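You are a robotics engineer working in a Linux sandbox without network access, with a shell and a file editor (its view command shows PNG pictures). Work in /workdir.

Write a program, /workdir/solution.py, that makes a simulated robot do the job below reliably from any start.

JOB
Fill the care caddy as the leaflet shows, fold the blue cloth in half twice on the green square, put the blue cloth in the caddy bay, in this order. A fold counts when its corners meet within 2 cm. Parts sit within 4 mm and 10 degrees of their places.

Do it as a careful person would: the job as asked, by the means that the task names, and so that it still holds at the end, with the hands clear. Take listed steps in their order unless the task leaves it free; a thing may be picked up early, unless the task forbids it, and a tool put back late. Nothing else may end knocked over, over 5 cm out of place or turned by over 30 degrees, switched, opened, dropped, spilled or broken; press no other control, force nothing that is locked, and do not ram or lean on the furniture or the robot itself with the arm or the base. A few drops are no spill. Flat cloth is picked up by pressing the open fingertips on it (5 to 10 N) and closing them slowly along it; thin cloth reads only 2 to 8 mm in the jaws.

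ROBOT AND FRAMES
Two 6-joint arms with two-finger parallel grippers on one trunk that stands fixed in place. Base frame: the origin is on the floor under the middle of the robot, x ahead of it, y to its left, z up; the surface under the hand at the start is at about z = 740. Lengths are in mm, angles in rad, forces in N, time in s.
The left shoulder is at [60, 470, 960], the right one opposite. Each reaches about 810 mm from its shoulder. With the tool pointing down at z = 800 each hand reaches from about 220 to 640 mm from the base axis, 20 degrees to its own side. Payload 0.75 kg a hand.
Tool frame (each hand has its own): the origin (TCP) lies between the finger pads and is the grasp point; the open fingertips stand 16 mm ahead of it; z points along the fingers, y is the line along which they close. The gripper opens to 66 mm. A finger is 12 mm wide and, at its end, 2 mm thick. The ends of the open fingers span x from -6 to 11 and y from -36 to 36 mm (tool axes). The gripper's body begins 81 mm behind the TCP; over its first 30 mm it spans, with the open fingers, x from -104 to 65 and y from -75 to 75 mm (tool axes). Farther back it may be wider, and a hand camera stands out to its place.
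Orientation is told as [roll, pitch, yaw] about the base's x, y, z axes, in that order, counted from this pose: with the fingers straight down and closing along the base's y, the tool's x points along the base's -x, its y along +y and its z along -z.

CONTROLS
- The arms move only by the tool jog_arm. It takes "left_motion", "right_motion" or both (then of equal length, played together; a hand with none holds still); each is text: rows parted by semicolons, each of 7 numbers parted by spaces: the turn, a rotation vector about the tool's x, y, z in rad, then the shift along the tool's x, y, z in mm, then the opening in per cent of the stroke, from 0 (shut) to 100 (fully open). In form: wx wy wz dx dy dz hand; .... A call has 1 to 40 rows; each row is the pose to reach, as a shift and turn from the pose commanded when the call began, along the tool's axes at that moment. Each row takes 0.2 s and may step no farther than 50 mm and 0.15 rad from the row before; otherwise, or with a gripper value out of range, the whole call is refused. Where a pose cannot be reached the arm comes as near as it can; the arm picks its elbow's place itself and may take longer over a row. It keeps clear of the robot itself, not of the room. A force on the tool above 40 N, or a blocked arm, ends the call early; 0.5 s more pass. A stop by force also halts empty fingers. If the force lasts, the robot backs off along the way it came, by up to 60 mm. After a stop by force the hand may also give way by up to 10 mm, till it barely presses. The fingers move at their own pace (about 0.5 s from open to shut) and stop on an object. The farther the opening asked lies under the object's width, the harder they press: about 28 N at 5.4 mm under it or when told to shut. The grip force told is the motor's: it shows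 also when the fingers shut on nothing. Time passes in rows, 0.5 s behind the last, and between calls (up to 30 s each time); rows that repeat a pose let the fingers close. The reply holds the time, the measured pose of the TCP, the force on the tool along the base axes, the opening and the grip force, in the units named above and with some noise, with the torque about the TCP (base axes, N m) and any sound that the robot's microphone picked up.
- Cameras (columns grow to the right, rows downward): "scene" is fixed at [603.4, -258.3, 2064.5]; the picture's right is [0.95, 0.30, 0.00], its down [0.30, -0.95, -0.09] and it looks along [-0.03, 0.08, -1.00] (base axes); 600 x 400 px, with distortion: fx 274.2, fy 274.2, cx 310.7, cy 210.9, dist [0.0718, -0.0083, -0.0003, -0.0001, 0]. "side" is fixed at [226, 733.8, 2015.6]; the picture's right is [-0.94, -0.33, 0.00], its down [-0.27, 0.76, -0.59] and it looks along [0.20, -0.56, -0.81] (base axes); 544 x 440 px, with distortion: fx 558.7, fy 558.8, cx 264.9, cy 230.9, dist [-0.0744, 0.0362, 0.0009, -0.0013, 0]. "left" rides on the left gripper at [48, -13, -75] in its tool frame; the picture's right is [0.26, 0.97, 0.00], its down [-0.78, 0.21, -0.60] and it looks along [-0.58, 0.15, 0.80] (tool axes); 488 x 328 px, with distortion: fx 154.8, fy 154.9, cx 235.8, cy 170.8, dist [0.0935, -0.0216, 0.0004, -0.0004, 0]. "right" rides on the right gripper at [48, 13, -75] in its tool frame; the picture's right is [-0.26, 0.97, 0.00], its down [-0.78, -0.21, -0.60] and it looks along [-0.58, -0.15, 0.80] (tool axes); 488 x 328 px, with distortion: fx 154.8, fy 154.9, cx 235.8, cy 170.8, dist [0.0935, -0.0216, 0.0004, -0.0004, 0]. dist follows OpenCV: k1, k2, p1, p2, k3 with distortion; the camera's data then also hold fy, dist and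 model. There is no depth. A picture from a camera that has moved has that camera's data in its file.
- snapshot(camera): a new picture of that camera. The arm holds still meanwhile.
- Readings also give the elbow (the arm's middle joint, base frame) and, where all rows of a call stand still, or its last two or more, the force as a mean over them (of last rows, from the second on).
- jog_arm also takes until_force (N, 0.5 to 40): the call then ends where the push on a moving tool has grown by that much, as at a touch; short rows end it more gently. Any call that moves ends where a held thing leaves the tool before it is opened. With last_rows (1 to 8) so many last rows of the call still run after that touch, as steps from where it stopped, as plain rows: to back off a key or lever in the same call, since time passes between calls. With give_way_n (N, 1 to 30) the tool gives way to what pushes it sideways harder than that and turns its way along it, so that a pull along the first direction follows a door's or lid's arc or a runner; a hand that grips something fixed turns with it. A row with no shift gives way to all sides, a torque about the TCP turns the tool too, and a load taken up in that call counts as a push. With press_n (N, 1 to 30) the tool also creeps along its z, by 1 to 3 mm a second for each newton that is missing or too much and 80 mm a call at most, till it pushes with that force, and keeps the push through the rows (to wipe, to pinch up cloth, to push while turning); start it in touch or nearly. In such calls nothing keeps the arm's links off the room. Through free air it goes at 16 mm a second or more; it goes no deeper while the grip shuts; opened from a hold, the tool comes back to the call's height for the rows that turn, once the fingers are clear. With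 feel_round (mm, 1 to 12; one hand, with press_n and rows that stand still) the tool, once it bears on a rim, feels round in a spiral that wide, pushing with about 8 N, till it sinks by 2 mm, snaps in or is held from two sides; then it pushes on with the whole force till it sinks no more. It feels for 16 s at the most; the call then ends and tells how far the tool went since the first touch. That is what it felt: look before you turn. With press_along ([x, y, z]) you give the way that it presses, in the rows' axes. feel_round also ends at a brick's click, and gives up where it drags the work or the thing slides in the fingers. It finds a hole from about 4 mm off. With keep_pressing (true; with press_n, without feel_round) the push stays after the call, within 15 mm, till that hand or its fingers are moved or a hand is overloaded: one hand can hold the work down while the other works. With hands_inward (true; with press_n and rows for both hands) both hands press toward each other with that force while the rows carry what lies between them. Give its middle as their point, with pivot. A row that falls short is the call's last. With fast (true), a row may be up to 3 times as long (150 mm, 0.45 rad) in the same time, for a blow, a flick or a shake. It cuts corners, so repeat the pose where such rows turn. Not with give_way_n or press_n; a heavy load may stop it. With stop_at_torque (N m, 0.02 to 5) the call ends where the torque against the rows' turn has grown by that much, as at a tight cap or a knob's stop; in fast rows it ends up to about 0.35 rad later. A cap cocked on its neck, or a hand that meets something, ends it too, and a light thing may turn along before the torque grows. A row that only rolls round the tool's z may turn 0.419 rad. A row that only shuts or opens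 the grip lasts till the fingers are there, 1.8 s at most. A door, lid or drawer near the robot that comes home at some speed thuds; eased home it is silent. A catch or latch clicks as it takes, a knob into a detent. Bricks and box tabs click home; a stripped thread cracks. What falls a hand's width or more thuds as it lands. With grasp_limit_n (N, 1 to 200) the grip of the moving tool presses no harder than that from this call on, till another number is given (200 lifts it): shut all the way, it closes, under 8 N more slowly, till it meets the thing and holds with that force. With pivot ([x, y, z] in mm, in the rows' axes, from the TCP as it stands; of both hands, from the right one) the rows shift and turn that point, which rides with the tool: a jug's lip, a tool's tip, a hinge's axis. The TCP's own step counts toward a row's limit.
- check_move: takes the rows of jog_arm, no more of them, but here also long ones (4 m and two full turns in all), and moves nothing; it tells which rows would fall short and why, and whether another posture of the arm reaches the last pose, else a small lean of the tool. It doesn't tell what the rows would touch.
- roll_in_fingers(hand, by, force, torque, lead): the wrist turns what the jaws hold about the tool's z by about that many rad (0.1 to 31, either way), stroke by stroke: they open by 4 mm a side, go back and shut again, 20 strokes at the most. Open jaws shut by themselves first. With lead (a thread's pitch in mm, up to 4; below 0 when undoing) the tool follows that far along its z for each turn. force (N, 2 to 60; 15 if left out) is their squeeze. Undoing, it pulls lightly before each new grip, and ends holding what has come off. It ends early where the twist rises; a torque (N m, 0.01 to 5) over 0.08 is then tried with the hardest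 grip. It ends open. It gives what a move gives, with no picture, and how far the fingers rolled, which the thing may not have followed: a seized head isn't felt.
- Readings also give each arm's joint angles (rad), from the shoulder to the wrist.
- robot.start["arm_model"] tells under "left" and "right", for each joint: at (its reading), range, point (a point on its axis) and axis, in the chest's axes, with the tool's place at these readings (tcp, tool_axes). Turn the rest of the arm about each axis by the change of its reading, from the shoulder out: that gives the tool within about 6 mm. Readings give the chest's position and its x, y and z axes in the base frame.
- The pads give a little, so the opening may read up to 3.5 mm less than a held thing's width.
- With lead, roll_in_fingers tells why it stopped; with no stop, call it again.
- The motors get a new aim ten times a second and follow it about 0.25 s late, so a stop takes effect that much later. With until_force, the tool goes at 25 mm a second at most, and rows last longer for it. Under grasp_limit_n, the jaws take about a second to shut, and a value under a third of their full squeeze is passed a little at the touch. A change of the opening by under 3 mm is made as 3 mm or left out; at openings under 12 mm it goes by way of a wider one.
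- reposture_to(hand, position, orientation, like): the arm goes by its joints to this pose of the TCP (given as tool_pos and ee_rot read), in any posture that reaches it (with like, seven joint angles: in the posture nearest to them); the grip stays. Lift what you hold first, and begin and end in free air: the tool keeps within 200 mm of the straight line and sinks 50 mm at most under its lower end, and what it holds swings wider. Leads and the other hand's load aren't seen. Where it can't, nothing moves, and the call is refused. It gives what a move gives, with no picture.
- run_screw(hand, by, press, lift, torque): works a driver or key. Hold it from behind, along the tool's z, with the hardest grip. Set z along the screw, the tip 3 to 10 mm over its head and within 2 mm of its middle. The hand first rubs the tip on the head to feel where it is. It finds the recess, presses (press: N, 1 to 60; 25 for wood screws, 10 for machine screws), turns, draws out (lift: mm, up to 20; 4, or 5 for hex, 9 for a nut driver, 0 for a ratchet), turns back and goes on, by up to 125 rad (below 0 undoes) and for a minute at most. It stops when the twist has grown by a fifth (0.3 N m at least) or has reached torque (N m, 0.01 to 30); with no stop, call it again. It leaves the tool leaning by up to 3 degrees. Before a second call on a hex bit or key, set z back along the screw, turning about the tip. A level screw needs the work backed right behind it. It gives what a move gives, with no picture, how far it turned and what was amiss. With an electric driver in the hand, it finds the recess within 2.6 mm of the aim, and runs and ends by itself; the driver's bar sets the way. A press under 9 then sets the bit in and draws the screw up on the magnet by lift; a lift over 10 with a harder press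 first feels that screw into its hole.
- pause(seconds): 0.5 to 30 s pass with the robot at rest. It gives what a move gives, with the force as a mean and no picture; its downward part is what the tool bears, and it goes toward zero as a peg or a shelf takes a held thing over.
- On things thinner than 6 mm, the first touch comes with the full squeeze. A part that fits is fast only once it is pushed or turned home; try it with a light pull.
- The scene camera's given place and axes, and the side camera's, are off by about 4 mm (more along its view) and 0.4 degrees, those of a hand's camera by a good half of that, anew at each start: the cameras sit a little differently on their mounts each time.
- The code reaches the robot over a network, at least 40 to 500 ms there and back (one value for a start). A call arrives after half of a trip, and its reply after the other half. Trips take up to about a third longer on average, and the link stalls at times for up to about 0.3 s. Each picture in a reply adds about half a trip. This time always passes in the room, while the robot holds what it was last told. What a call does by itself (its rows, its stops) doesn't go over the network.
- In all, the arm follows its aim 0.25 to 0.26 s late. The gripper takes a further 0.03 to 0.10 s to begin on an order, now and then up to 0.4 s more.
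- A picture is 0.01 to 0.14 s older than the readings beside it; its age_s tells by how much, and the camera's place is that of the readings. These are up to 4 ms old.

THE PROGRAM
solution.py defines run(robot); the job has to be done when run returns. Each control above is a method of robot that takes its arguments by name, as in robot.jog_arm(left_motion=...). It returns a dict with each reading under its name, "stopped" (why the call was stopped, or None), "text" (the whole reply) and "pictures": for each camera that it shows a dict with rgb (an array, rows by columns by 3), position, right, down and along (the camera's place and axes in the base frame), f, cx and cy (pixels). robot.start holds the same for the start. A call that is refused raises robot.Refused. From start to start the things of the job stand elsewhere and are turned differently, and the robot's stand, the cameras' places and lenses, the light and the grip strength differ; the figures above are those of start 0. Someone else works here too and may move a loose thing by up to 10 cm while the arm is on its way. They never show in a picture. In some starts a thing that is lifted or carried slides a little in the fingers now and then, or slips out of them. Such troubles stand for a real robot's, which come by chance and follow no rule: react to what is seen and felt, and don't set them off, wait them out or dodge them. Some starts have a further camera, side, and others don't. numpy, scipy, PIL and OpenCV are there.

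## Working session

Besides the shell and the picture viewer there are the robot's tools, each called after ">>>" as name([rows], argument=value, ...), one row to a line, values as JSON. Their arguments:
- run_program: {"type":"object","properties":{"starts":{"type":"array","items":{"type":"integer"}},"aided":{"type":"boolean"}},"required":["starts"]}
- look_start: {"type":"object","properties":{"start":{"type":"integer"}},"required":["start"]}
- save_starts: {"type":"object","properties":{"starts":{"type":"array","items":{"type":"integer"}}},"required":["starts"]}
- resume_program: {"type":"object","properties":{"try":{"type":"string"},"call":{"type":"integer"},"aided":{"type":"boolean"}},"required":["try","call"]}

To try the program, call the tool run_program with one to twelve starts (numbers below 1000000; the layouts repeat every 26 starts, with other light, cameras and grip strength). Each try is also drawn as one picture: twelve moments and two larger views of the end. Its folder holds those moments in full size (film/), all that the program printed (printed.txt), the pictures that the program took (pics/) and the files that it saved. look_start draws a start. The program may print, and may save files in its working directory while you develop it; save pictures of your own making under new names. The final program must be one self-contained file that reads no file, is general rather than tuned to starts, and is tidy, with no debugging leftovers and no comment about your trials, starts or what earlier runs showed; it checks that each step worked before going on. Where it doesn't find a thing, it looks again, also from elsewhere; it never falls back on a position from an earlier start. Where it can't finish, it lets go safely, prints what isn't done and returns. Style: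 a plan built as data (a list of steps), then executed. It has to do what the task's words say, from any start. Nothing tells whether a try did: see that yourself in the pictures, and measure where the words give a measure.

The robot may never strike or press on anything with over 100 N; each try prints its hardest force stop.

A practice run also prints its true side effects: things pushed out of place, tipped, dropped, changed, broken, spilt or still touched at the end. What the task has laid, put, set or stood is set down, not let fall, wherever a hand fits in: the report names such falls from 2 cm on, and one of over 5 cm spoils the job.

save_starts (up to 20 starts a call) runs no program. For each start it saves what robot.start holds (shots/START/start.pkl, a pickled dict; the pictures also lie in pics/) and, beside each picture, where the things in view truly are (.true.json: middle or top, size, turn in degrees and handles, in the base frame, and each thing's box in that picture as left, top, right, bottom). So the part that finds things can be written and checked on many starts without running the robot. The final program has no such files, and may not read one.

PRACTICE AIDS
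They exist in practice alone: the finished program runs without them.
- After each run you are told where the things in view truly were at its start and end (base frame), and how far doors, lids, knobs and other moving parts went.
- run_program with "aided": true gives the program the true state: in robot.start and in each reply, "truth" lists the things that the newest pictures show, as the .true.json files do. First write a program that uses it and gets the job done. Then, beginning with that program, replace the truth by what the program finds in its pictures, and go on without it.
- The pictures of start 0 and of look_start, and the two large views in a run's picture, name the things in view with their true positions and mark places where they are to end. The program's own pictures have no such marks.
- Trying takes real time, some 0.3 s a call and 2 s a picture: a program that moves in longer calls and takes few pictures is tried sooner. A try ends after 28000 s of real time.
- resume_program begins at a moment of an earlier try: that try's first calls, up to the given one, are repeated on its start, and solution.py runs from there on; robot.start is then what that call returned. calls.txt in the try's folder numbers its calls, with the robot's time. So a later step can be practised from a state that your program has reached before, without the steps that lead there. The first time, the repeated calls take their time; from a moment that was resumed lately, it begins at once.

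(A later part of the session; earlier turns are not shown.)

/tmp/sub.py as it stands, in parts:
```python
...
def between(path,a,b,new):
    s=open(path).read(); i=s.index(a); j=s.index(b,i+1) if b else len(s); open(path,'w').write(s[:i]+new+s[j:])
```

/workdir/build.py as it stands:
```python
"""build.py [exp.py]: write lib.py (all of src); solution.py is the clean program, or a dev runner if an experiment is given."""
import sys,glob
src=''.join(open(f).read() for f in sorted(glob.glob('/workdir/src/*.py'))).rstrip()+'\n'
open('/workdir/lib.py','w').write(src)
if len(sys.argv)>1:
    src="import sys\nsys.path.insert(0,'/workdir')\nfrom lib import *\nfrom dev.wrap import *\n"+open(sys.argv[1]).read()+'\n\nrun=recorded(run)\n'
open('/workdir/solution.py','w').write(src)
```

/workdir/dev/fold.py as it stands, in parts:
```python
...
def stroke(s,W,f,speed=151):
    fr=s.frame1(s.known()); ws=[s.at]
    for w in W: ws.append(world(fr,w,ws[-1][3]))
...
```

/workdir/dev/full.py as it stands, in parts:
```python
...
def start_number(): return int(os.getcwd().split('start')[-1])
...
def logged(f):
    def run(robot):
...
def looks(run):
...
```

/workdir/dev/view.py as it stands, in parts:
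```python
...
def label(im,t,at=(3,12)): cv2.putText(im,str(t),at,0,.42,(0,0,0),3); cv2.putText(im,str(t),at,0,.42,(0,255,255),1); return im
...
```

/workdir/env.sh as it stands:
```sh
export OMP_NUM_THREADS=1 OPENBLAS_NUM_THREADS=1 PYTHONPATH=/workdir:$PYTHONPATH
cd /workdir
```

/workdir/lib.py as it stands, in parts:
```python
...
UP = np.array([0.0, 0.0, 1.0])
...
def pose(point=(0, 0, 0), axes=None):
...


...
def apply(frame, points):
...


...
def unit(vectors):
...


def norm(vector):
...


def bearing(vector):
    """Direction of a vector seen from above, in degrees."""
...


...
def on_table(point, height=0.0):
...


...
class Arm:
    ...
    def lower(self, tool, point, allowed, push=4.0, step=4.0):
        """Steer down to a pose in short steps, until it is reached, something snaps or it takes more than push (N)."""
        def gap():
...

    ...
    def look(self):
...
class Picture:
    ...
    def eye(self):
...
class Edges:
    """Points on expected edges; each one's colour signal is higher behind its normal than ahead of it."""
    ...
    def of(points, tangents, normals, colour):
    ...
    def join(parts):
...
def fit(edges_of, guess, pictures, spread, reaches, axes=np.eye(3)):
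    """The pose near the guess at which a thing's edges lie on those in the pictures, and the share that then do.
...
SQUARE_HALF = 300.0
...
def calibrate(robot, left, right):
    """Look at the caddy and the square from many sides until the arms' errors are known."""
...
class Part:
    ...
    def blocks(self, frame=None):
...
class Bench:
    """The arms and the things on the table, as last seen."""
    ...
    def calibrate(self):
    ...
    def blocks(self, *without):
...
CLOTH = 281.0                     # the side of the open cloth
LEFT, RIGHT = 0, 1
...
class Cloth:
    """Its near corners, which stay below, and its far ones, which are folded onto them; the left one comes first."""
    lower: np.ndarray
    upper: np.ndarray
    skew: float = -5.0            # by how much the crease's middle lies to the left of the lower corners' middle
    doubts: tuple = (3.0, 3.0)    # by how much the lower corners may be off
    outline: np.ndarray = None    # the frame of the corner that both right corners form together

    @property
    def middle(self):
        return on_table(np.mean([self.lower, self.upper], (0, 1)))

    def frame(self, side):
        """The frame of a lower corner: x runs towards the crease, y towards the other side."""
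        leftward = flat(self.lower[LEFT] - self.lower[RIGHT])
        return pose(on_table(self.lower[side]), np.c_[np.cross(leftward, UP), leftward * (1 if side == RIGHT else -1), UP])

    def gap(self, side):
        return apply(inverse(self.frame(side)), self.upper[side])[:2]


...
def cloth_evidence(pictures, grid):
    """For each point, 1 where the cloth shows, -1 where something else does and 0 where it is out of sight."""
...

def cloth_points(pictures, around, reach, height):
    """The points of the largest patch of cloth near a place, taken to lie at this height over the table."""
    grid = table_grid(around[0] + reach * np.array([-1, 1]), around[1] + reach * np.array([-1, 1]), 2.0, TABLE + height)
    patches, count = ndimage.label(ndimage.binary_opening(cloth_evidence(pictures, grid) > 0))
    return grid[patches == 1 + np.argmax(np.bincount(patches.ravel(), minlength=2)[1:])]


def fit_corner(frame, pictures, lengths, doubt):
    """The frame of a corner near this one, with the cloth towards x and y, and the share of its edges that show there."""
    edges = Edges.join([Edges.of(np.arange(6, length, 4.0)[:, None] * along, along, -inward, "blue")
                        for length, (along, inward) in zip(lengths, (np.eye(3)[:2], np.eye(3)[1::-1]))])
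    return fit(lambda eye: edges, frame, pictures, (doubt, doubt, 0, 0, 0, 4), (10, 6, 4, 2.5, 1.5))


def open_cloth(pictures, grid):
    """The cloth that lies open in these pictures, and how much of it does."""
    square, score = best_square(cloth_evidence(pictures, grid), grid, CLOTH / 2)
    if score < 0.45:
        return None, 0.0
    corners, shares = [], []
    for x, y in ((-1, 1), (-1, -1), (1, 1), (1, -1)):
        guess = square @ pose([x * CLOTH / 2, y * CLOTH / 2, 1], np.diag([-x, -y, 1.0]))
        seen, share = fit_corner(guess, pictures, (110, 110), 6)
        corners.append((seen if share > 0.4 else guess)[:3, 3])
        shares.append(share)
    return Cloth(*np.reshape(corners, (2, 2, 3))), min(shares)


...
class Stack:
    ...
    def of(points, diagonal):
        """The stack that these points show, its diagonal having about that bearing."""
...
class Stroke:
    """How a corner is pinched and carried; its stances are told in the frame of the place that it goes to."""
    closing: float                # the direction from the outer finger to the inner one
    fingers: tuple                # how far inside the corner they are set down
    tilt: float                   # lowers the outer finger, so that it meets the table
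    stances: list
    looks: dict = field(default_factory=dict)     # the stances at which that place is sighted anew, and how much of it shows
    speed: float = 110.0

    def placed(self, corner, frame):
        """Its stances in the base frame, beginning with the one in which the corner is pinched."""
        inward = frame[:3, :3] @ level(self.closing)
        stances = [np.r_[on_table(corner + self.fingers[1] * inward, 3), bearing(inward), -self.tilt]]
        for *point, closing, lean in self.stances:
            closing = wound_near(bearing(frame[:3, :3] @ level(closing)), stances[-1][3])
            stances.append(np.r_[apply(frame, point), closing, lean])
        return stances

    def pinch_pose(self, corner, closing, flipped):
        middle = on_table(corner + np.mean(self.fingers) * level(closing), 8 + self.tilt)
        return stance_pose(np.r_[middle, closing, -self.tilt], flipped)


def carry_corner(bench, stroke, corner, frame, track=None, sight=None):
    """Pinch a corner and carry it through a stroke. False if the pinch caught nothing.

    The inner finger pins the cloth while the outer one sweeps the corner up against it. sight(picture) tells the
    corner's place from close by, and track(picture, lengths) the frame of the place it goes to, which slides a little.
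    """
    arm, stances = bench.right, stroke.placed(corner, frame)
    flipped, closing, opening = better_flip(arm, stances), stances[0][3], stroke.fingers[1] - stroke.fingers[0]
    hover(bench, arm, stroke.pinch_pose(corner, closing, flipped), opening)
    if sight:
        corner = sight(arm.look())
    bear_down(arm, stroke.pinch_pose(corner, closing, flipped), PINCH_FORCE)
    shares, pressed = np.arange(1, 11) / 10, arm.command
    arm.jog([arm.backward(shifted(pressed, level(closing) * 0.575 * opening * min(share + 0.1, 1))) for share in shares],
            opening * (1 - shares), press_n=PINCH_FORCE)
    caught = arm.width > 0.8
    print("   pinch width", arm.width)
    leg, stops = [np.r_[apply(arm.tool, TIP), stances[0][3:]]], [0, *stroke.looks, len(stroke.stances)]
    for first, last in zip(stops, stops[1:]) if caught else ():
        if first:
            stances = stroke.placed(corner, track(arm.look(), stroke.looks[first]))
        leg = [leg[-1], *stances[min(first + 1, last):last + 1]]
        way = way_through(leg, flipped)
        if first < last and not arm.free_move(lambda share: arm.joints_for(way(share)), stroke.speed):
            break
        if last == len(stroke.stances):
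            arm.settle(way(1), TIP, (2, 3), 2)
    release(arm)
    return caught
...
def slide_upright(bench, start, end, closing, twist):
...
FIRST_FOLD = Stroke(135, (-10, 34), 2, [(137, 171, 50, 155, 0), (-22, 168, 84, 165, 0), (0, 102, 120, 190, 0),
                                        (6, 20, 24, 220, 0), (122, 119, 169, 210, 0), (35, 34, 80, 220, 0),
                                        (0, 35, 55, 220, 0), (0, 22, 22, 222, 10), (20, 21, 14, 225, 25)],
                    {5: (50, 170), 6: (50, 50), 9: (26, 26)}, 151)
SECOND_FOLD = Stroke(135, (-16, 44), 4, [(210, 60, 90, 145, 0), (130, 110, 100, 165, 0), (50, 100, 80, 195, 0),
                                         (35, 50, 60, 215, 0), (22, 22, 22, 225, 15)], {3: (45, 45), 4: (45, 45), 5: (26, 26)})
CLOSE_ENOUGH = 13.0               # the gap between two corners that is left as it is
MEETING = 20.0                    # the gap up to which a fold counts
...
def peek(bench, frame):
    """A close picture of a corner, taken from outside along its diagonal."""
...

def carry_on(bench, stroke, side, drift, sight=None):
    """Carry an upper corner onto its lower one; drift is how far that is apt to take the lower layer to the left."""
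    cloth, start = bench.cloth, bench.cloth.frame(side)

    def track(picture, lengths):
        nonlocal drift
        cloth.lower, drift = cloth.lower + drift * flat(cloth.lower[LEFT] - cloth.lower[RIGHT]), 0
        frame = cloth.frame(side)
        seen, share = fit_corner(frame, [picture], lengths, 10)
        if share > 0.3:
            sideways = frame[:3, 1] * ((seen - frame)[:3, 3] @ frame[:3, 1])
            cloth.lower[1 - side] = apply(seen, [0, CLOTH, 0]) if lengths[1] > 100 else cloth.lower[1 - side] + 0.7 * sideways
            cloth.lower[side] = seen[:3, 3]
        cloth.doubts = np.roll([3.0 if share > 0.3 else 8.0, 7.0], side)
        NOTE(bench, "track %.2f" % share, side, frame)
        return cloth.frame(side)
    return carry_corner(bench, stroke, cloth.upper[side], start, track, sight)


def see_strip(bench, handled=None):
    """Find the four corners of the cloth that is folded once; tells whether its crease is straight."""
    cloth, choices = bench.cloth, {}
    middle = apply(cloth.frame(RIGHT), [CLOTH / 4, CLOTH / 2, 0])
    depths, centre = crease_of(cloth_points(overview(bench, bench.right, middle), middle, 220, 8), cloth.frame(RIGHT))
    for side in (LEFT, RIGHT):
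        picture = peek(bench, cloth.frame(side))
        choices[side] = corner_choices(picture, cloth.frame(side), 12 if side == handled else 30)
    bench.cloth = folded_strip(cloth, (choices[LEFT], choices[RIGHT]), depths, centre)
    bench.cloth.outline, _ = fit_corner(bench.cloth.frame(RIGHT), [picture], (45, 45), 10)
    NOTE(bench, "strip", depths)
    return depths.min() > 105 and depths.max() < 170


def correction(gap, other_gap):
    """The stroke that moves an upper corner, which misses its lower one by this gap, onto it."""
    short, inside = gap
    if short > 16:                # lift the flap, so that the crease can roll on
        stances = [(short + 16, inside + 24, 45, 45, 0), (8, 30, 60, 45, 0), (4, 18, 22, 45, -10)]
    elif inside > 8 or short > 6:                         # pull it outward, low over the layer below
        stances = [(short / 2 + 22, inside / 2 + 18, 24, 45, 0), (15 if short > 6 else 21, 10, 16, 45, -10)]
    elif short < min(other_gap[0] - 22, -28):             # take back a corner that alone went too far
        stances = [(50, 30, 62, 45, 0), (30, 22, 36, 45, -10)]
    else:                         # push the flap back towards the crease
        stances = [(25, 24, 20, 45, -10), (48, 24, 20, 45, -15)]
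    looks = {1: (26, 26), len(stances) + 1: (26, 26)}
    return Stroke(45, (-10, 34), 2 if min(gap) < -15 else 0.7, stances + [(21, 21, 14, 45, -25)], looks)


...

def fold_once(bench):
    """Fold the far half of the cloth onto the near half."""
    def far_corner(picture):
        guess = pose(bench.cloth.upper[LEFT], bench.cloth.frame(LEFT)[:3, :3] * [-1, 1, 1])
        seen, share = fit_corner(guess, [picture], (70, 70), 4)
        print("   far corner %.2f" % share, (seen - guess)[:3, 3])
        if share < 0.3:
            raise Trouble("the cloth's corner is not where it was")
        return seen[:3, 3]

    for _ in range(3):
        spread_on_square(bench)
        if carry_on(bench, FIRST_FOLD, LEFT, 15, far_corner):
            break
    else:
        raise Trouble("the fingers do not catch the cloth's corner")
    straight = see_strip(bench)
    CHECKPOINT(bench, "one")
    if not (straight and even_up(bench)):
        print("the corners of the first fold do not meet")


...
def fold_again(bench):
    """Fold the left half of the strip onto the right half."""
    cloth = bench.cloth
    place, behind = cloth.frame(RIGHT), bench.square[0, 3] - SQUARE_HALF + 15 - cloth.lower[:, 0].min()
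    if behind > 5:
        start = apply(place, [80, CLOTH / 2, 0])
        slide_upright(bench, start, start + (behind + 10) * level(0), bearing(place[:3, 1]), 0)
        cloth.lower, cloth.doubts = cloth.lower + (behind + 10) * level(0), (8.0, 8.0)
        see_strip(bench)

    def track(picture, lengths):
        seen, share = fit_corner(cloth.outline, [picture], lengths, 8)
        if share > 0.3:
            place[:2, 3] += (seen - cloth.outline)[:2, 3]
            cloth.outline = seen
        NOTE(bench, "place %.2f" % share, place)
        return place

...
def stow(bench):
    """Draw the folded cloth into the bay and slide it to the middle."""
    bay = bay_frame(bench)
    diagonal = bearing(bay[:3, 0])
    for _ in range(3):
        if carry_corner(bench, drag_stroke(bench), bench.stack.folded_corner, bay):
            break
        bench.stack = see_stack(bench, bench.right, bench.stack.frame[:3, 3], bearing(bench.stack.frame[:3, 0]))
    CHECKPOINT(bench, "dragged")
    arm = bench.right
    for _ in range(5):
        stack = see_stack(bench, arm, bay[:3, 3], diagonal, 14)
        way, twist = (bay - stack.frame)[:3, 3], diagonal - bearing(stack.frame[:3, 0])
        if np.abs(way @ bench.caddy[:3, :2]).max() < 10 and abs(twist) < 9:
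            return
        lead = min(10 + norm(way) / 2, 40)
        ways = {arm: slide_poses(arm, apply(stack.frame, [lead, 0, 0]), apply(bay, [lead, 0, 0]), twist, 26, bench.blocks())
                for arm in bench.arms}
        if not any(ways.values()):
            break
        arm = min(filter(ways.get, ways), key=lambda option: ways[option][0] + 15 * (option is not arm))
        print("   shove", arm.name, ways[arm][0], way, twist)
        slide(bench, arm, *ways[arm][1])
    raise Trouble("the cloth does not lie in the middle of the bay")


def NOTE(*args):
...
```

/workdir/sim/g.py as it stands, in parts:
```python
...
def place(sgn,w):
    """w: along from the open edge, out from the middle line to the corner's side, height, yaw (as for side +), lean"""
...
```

```bash
cd /workdir; . ./env.sh; python - <<'E'
from dev.sub import *
P='src/70_cloth_sight.py'
sub(P,"def open_cloth(pictures, grid):",'''def outermost(picture, frame):
    """The point of the cloth that juts out farthest near a corner's frame; None if that is hidden."""
    inward = unit(frame[:3, 0] + frame[:3, 1])
    along, across = np.mgrid[-34:35, -34:35]
    grid = on_table(frame[:3, 3], 1.5) + along[..., None] * inward + across[..., None] * np.cross(UP, inward)
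    seen = cloth_evidence([picture], grid)
    cloth = largest_patch(seen > 0)
    if cloth.sum() < 60:
        return None
    first = along[cloth].min()
    tip = cloth & (along < first + 5)
    if first < -30 or np.abs(across[tip]).max() > 32 or np.mean(seen[ndimage.binary_dilation(tip, iterations=3)] == 0) > 0.1:
        return None
    return grid[tip].mean(0) - inward * (along[tip].mean() - first + 2.5)


def open_cloth(pictures, grid):''')
sub(P,'''    patches, count = ndimage.label(ndimage.binary_opening(cloth_evidence(pictures, grid) > 0))
    return grid[patches == 1 + np.argmax(np.bincount(patches.ravel(), minlength=2)[1:])]
''','''    return grid[largest_patch(cloth_evidence(pictures, grid) > 0)]
''')
sub(P,"def cloth_points(",'''def largest_patch(mask):
    patches, _ = ndimage.label(ndimage.binary_opening(mask))
    return patches == 1 + np.argmax(np.bincount(patches.ravel(), minlength=2)[1:])


def cloth_points(''')
between(P,"def fit_corner(","    return fit(lambda eye",'''def fit_corner(frame, pictures, length, doubt):
    """The frame of a corner near this one, with the cloth towards x and y, and the share of its edges that show there."""
    places = np.arange(6, length, 4.0)[:, None]
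    edges = Edges.join([Edges.of(places * along, along, -inward, "blue") for along, inward in (np.eye(3)[:2], np.eye(3)[1::-1])])
''')
sub(P,'(110, 110), 6)','110, 6)')
sub(P,"    outline: np.ndarray = None    # the frame of the corner that both right corners form together","    tip: np.ndarray = None        # the outermost point at the two right corners")
P='src/75_cloth_moves.py'
between(P,"    looks: dict","    speed:","    looks: tuple = ()             # the stances at which that place is sighted anew\n")
sub(P,"track(picture, lengths) the frame","track(picture) the frame")
sub(P,"track(arm.look(), stroke.looks[first])","track(arm.look())")
P='src/80_folding.py'
sub(P,"{5: (50, 170), 6: (50, 50), 9: (26, 26)}","(5, 6, 9)")
sub(P,"{3: (45, 45), 4: (45, 45), 5: (26, 26)}","(4, 5)")
sub(P,"(70, 70), 4)","70, 4)")
between(P,"def carry_on","def see_strip",'''def carry_on(bench, stroke, side, sight=None):
    """Carry an upper corner onto its lower one; the lower layer slides along a little, mostly to the side."""
    cloth = bench.cloth

    def track(picture):
        frame = cloth.frame(side)
        tip = outermost(picture, frame)
        if tip is not None:
            cloth.lower[1 - side] += 0.7 * frame[:3, 1] * ((tip - frame[:3, 3]) @ frame[:3, 1])
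            cloth.lower[side] = tip
            cloth.doubts = np.roll([2.5, 7.0], side)
        NOTE(bench, "track %d" % (tip is not None), side, frame)
        return cloth.frame(side)

    cloth.doubts = (9.0, 9.0)
    return carry_corner(bench, stroke, cloth.upper[side], cloth.frame(side), track, sight)


''')
sub(P,"bench.cloth.outline, _ = fit_corner(bench.cloth.frame(RIGHT), [picture], (45, 45), 10)","bench.cloth.tip = outermost(picture, bench.cloth.frame(RIGHT))")
between(P,"def correction","def fold_once",'''def misfit(cloth, side):
    """How far an upper corner is from where it should lie, towards the crease and towards the other side."""
    return cloth.gap(side) - AIMS[side]


def correction(cloth, side):
    """The stroke that takes an upper corner beyond its place, as it springs back, and then onto it."""
    miss, end = misfit(cloth, side), AIMS[side] + 19
    beyond = end - np.clip(miss * np.where(miss < 0, 1.1, 0.7), -36, 12)
    height = 55 if miss[0] > 14 else 22
    stances = [(*(end + 0.7 * miss + 4), height, 45, 0), (*beyond, 0.5 * height + 7, 45, -12), (*end, 14, 45, -25)]
    return Stroke(45, (-10, 34), 2 if min(cloth.gap(side)) < -15 else 0.7, stances, (2, 3))


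def even_up(bench):
    """Move the upper corners until they lie on the lower ones; tells whether they then meet."""
    for _ in range(6):
        misses = [norm(misfit(bench.cloth, side)) for side in (LEFT, RIGHT)]
        side = int(np.argmax(misses))
        if misses[side] < CLOSE_ENOUGH:
            break
        print("  R fix", "AB"[side], np.round(correction(bench.cloth, side).stances[1][:3]))
        carry_on(bench, correction(bench.cloth, side), side)
        bench.cloth.skew += 3.5 if side == LEFT else -4.5
        see_strip(bench, side)
        keep_on_square(bench)
    return max(norm(bench.cloth.gap(LEFT)), norm(bench.cloth.gap(RIGHT))) < MEETING


def keep_on_square(bench):
    """Slide the strip back if it has come too near to the square's near or left edge."""
    cloth = bench.cloth
    corners = np.vstack([cloth.lower, cloth.upper]) - bench.square[:3, 3]
    over = np.array([-SQUARE_HALF - corners[:, 0].min(), corners[:, 1].max() - SQUARE_HALF, 0])
    if over[:2].max() > -5:
        start, shift = apply(cloth.frame(RIGHT), [80, CLOTH / 2, 0]), np.maximum(over + 25, 0) * [1, -1, 0]
        slide_upright(bench, start, start + shift, bearing(cloth.frame(RIGHT)[:3, 1]), 0)
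        cloth.lower, cloth.doubts = cloth.lower + shift, (8.0, 8.0)
        print("  R slid", shift)
        see_strip(bench)


''')
sub(P,"carry_on(bench, FIRST_FOLD, LEFT, 15, far_corner)","carry_on(bench, FIRST_FOLD, LEFT, far_corner)")
sub(P,"    if not (straight and even_up(bench)):","    if not even_up(bench):")
between(P,"    cloth = bench.cloth\n    place, behind","        NOTE(bench, \"place",'''    def track(picture):
        tip = None if cloth.tip is None else outermost(picture, pose(cloth.tip, place[:3, :3]))
        if tip is not None:
            place[:2, 3] += (tip - cloth.tip)[:2]
            cloth.tip = tip
''')
sub(P,'"place %.2f" % share','"place %d" % (tip is not None)')
sub(P,"CLOSE_ENOUGH = 13.0               # the gap between two corners that is left as it is","""AIMS = np.array([(5, 5), (2, 1)])  # where the upper corners should lie on the lower ones; the second fold draws them out a little
CLOSE_ENOUGH = 11.0               # how far off they are left as they are""")
sub(P,"twist, 26, bench.blocks())","twist, 30, bench.blocks())")
E
cat > exp/c1.py <<'E'
from dev.full import *
STARTS=[1,5,7,8,18,24,27,31,33,34,44,50]
def main(robot):
    CHECKPOINT=lib.CHECKPOINT; b=Bench(robot); b.calibrate(); CHECKPOINT(b,'calibrated')
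    if start_number()%52>=26: print('  R N2'); FIRST_FOLD.stances[1:4]=[(-30,168,84,165,0),(-8,102,122,190,0),(-4,20,24,220,0)]
    fold_once(b); CHECKPOINT(b,'tidy')
    if max(norm(b.cloth.gap(0)),norm(b.cloth.gap(1)))>30: return
    fold_again(b); peek(b,b.cloth.frame(RIGHT)); CHECKPOINT(b,'two')
run=logged(main)
E
python build.py exp/c1.py; cat > /tmp/t1.py <<'E'
from dev.full import *
shots,order=looks('099_start53')
for n,p,t in shots:
    if n in(58,60,63,75,84,86,88):
        c=np.array(t['own_corners'])[order]; k=Cloth(c[:2],c[2:]); side=0 if n<70 else 1; q=c[0] if n<70 else c[3]
        f=k.frame(side); f[:3,3]=q+[6,-5,0]; tip=outermost(p,f); print(n,tip if tip is None else tip-q)
E
python /tmp/t1.py; sed -n '/^def fold_again/,/^def bay_frame/p' lib.py
```

```text
58 [2.27479393 3.34598996 0.5       ]
60 [2.4303013  3.52337235 0.5       ]
63 None
75 [4.2005743  1.14252988 0.5       ]
84 None
86 [1.13152234 6.24935222 0.5       ]
88 [3.79289579 0.46105626 0.5       ]
def fold_again(bench):
    """Fold the left half of the strip onto the right half."""
    def track(picture):
        tip = None if cloth.tip is None else outermost(picture, pose(cloth.tip, place[:3, :3]))
        if tip is not None:
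            place[:2, 3] += (tip - cloth.tip)[:2]
            cloth.tip = tip
        NOTE(bench, "place %d" % (tip is not None), place)
        return place

    for _ in range(3):
        cloth = bench.cloth
        ends = (cloth.lower + cloth.upper) / 2
        along = flat(ends[LEFT] - ends[RIGHT])
        place = pose(on_table(ends[RIGHT]), np.c_[along, np.cross(along, UP), UP])
        if carry_corner(bench, SECOND_FOLD, ends[LEFT], place, track):
            break
        see_strip(bench)
    bench.stack = see_stack(bench, bench.right, apply(place, [70, 70, 0]), bearing(along) - 45)
    if not bench.stack.tidy:
        raise Trouble("the second fold did not come out square")


def bay_frame(bench):
```

```bash
cd /workdir && . ./env.sh && ls && wc -l src/* && cat exp/c1.py && cat src/70_cloth_sight.py
```

```text
__pycache__
build.py
dev
env.sh
exp
lib.py
model16.pkl
model2.pkl
mont.py
old
pics
runs
shots
sim
solution.py
src
start0
summ.py
t.py
t1.log
v
    24 src/00_head.py
    97 src/10_geometry.py
   231 src/20_arm.py
    70 src/25_gripper.py
   195 src/30_picture.py
   262 src/40_calibration.py
   190 src/50_parts.py
   111 src/55_bench.py
   134 src/60_handling.py
   170 src/65_filling.py
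   206 src/70_cloth_sight.py
   133 src/75_cloth_moves.py
   245 src/80_folding.py
    83 src/90_plan.py
  2151 total
from dev.full import *
STARTS=[1,5,7,8,18,24,27,31,33,34,44,50]
def main(robot):
    CHECKPOINT=lib.CHECKPOINT; b=Bench(robot); b.calibrate(); CHECKPOINT(b,'calibrated')
    if start_number()%52>=26: print('  R N2'); FIRST_FOLD.stances[1:4]=[(-30,168,84,165,0),(-8,102,122,190,0),(-4,20,24,220,0)]
    fold_once(b); CHECKPOINT(b,'tidy')
    if max(norm(b.cloth.gap(0)),norm(b.cloth.gap(1)))>30: return
    fold_again(b); peek(b,b.cloth.frame(RIGHT)); CHECKPOINT(b,'two')
run=logged(main)
# ---------------------------------------------------------------- the cloth and how it is seen

CLOTH = 281.0                     # the side of the open cloth
LEFT, RIGHT = 0, 1
ACROSS, INWARD = np.arange(-56, 57, 2.0), np.arange(-60, 110, 1.0)     # the map of a corner: its rows and columns
EDGE_STEPS = np.arange(-2, 9)     # by how many columns an edge may go inward from one row to the next


@dataclass
class Cloth:
    """Its near corners, which stay below, and its far ones, which are folded onto them; the left one comes first."""
    lower: np.ndarray
    upper: np.ndarray
    skew: float = -5.0            # by how much the crease's middle lies to the left of the lower corners' middle
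    doubts: tuple = (3.0, 3.0)    # by how much the lower corners may be off
    tip: np.ndarray = None        # the outermost point at the two right corners

    @property
    def middle(self):
        return on_table(np.mean([self.lower, self.upper], (0, 1)))

    def frame(self, side):
        """The frame of a lower corner: x runs towards the crease, y towards the other side."""
        leftward = flat(self.lower[LEFT] - self.lower[RIGHT])
        return pose(on_table(self.lower[side]), np.c_[np.cross(leftward, UP), leftward * (1 if side == RIGHT else -1), UP])

    def gap(self, side):
        return apply(inverse(self.frame(side)), self.upper[side])[:2]


def blueness(rgb):
    """About 0.11 for the cloth and not over 0 for the rest, in light and in shade."""
    red, green, blue = np.moveaxis(rgb, -1, 0)
    return np.minimum(blue - green, 2 * (green - red)) / (red + green + blue + 0.02)


def cloth_evidence(pictures, grid):
    """For each point, 1 where the cloth shows, -1 where something else does and 0 where it is out of sight."""
    votes = 0
    for picture in pictures:
        pixels = picture.pixels(grid)
        votes += np.where(blueness(picture.sample(picture.rgb, pixels)) > 0.045, 1, -1) * picture.shows(pixels)
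    return np.sign(votes)


def largest_patch(mask):
    patches, _ = ndimage.label(ndimage.binary_opening(mask))
    return patches == 1 + np.argmax(np.bincount(patches.ravel(), minlength=2)[1:])


def cloth_points(pictures, around, reach, height):
    """The points of the largest patch of cloth near a place, taken to lie at this height over the table."""
    grid = table_grid(around[0] + reach * np.array([-1, 1]), around[1] + reach * np.array([-1, 1]), 2.0, TABLE + height)
    return grid[largest_patch(cloth_evidence(pictures, grid) > 0)]


def fit_corner(frame, pictures, length, doubt):
    """The frame of a corner near this one, with the cloth towards x and y, and the share of its edges that show there."""
    places = np.arange(6, length, 4.0)[:, None]
    edges = Edges.join([Edges.of(places * along, along, -inward, "blue") for along, inward in (np.eye(3)[:2], np.eye(3)[1::-1])])
    return fit(lambda eye: edges, frame, pictures, (doubt, doubt, 0, 0, 0, 4), (10, 6, 4, 2.5, 1.5))


def outermost(picture, frame):
    """The point of the cloth that juts out farthest near a corner's frame; None if that is hidden."""
    inward = unit(frame[:3, 0] + frame[:3, 1])
    along, across = np.mgrid[-34:35, -34:35]
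    grid = on_table(frame[:3, 3], 1.5) + along[..., None] * inward + across[..., None] * np.cross(UP, inward)
    seen = cloth_evidence([picture], grid)
    cloth = largest_patch(seen > 0)
    if cloth.sum() < 60:
        return None
    first = along[cloth].min()
    tip = cloth & (along < first + 5)
    if first < -30 or np.abs(across[tip]).max() > 32 or np.mean(seen[ndimage.binary_dilation(tip, iterations=3)] == 0) > 0.1:
        return None
    return grid[tip].mean(0) - inward * (along[tip].mean() - first + 2.5)


def open_cloth(pictures, grid):
    """The cloth that lies open in these pictures, and how much of it does."""
    square, score = best_square(cloth_evidence(pictures, grid), grid, CLOTH / 2)
    if score < 0.45:
        return None, 0.0
    corners, shares = [], []
    for x, y in ((-1, 1), (-1, -1), (1, 1), (1, -1)):
        guess = square @ pose([x * CLOTH / 2, y * CLOTH / 2, 1], np.diag([-x, -y, 1.0]))
        seen, share = fit_corner(guess, pictures, 110, 6)
        corners.append((seen if share > 0.4 else guess)[:3, 3])
        shares.append(share)
    return Cloth(*np.reshape(corners, (2, 2, 3))), min(shares)


def corner_map(picture, corner, inward):
    """In each row of a corner's map, where the cloth begins; and for each cell, how plainly an edge shows on the cloth."""
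    across = np.arange(ACROSS[0], ACROSS[-1] + 1)[:, None, None] * np.cross(UP, inward)
    pixels = picture.pixels(corner + across + INWARD[:, None] * inward)
    rgb = picture.sample(picture.rgb, pixels)
    cloth = ndimage.binary_opening((blueness(ndimage.gaussian_filter(rgb, (0.7, 0.7, 0))) > 0.04) & picture.shows(pixels))
    inner = ndimage.binary_erosion(cloth, iterations=2, border_value=1)
    if inner.sum() < 500:
        raise Trouble("the cloth's corner is not where it was")
    nearest = ndimage.distance_transform_edt(~inner, return_distances=False, return_indices=True)
    shade = np.log(rgb.sum(-1) + 0.05)[tuple(nearest)]
    a, b, aa, ab, bb = (ndimage.gaussian_filter(shade, 1.1, order) for order in ((1, 0), (0, 1), (2, 0), (1, 1), (0, 2)))
    line = (aa + bb) / 2 + np.hypot((aa - bb) / 2, ab) + 0.2 * np.hypot(a, b)
    line = np.where(inner, np.clip(line / (np.median(line[inner]) + 0.004) - 1.6, -1, 1.5), -0.3)
    outline = np.where(cloth.any(1), INWARD[cloth.argmax(1)] - 2, INWARD[-1])
    return outline[::2], ndimage.maximum_filter1d(line, 2, 0)[::2]


def cheapest_edges(cost):
    """For each cell, the cost of the best edge from there to the first row, and a function that gives its columns."""
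    total, steps = cost.copy(), np.zeros(cost.shape, int)
    reached = np.clip(np.arange(len(INWARD)) + EDGE_STEPS[:, None], 0, len(INWARD) - 1)
    for row in range(1, len(cost)):
        options = total[row - 1][reached] + (0.07 * np.abs(EDGE_STEPS - 2) ** 1.5 + 0.6 * (EDGE_STEPS < 0))[:, None]
        total[row] += options.min(0)
        steps[row] = np.take_along_axis(reached, options.argmin(0)[None], 0)[0]

    def columns(row, column):
        return columns(row - 1, steps[row, column]) + [column] if row else [column]
    return total, columns


def unlikely(misses):
    """The cost of misses, told in their usual size; now and then one is much greater."""
    return 2.5 * np.log1p(np.square(misses) / 4)


def corner_choices(picture, frame, doubt):
    """Places for the lower of two corners near a frame, a few for the upper one, and the cost of each pair.

    The upper layer's edges follow the outline or a dark line; the lower layer has to account for the rest of the outline.
    """
    corner, inward = frame[:3, 3] + 2 * UP, unit(frame[:3, 0] + frame[:3, 1])
    axes = np.array([np.cross(UP, inward), inward])
    outline, line = corner_map(picture, corner, inward)
    depth = INWARD - outline[:, None]
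    cost = np.where(depth < -1, 3.0, np.where(depth < 2.7, -0.25, -line)) * np.exp(-0.5 * (ACROSS / 45) ** 2)[:, None]
    (first, first_columns), (last, last_columns) = cheapest_edges(cost), cheapest_edges(cost[::-1])
    tips = first + last[::-1] - cost + 0.5 * (ACROSS[:, None] ** 2 + INWARD ** 2) / doubt ** 2

    places = np.reshape(np.meshgrid(*[np.arange(-24, 25, 1.5)] * 2), (2, -1)).T
    slants, run = np.arange(-15, 16, 3.0), ACROSS - places[:, 0, None, None]
    miss = (places[:, 1, None, None] + np.abs(run) * np.tan(np.radians(45 + slants))[:, None] - outline) / (1.2 + 0.036 * np.abs(run))
    misfit = np.array([run < 0, run >= 0]) * miss ** 2 / (1 + miss ** 2) * np.exp(-0.5 * (ACROSS / 21) ** 2)
    protrusion, shortfall = 2.25 * np.sum(misfit * (miss < 0), -1) + 0.5 * (slants / 7) ** 2, 0.5 * misfit * (miss > 0)

    uppers, costs = [], []
    for row, column in sorted(np.argwhere(tips == ndimage.minimum_filter(tips, (7, 13))), key=lambda cell: tips[tuple(cell)])[:6]:
        edge = INWARD[first_columns(row, column) + last_columns(len(ACROSS) - 1 - row, column)[-2::-1]]
        uppers.append((ACROSS[row], INWARD[column] - 1.5))
        costs.append(tips[row, column] + np.min(protrusion + shortfall @ np.clip((edge - outline - 2) / 2, 0, 1), -1).sum(0))
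    return corner + (places + (0, 1)) @ axes, corner + np.array(uppers) @ axes, np.array(costs)


def crease_of(points, frame):
    """How far the strip reaches along its right corner's x at seven places from left to right, and the y of its middle there."""
    local = apply(inverse(frame), points)
    places = np.linspace(CLOTH - 25, 25, 7)
    depths = np.array([local[np.abs(local[:, 1] - place) < 3, 0].max(initial=0) for place in places])
    band = local[np.abs(local[:, 0] - np.interp(-local[:, 1], -places, depths) + 20) < 6, 1]
    return depths, (band.min() + band.max()) / 2 if len(band) else CLOTH / 2


def folded_strip(cloth, choices, depths, middle):
    """The cloth, folded once, that best agrees with the choices for its corners, with its crease and with what was expected."""
    back, sides = inverse(cloth.frame(RIGHT)), []
    for expected, doubt, (lowers, uppers, costs), depth in zip(apply(back, cloth.lower), cloth.doubts, choices, depths[[0, -1]]):
        x, y = (apply(back, lowers) - expected)[:, :2].T
        costs = costs + unlikely((2 * depth - x - expected[0] - apply(back, uppers)[:, :1] - 272) / 7)
        sides.append((x, y, costs.min(0) + 1.5 * unlikely(np.hypot(x, y) / doubt), costs.argmin(0)))
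    (left_x, left_y, left_cost), (right_x, right_y, right_cost) = np.array(sides[LEFT][:3])[..., None], sides[RIGHT][:3]
    skew = middle - (norm(cloth.lower[LEFT] - cloth.lower[RIGHT]) + left_y + right_y) / 2 + 0.4 * (left_x - right_x)
    total = left_cost + right_cost + unlikely((skew - cloth.skew) / 4) + unlikely((left_y - right_y) / 4)
    best = np.unravel_index(total.argmin(), total.shape)
    return Cloth(np.array([choices[side][0][best[side]] for side in (LEFT, RIGHT)]),
                 np.array([choices[side][1][sides[side][3][best[side]]] for side in (LEFT, RIGHT)]), (skew[best] + cloth.skew) / 2)


@dataclass
class Stack:
    """The cloth folded twice, by its outline: x of its frame runs from the loose corners to the folded one."""
    frame: np.ndarray
    sides: np.ndarray
    fullness: float
    folded_corner: np.ndarray

    @staticmethod
    def of(points, diagonal):
        """The stack that these points show, its diagonal having about that bearing."""
        if len(points) < 1000:
            raise Trouble("the folded cloth is not where it was")
        middle, sides, angle = cv2.minAreaRect(np.float32(points[:, :2]))
        frame = flat_pose(*middle, np.radians(wound_near(angle + 45, diagonal, 90)))
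        along = apply(inverse(frame), points)[:, 0]
        tip = points[along > along.max() - 10].mean(0)
        tip += frame[:3, 0] * (along.max() - apply(inverse(frame), tip)[0])
        return Stack(frame, np.array(sides), 4 * len(points) / np.prod(sides), on_table(tip))

    @property
    def tidy(self):
        return self.sides.max() < 180 and self.sides.min() > 110 and self.fullness > 0.75
```

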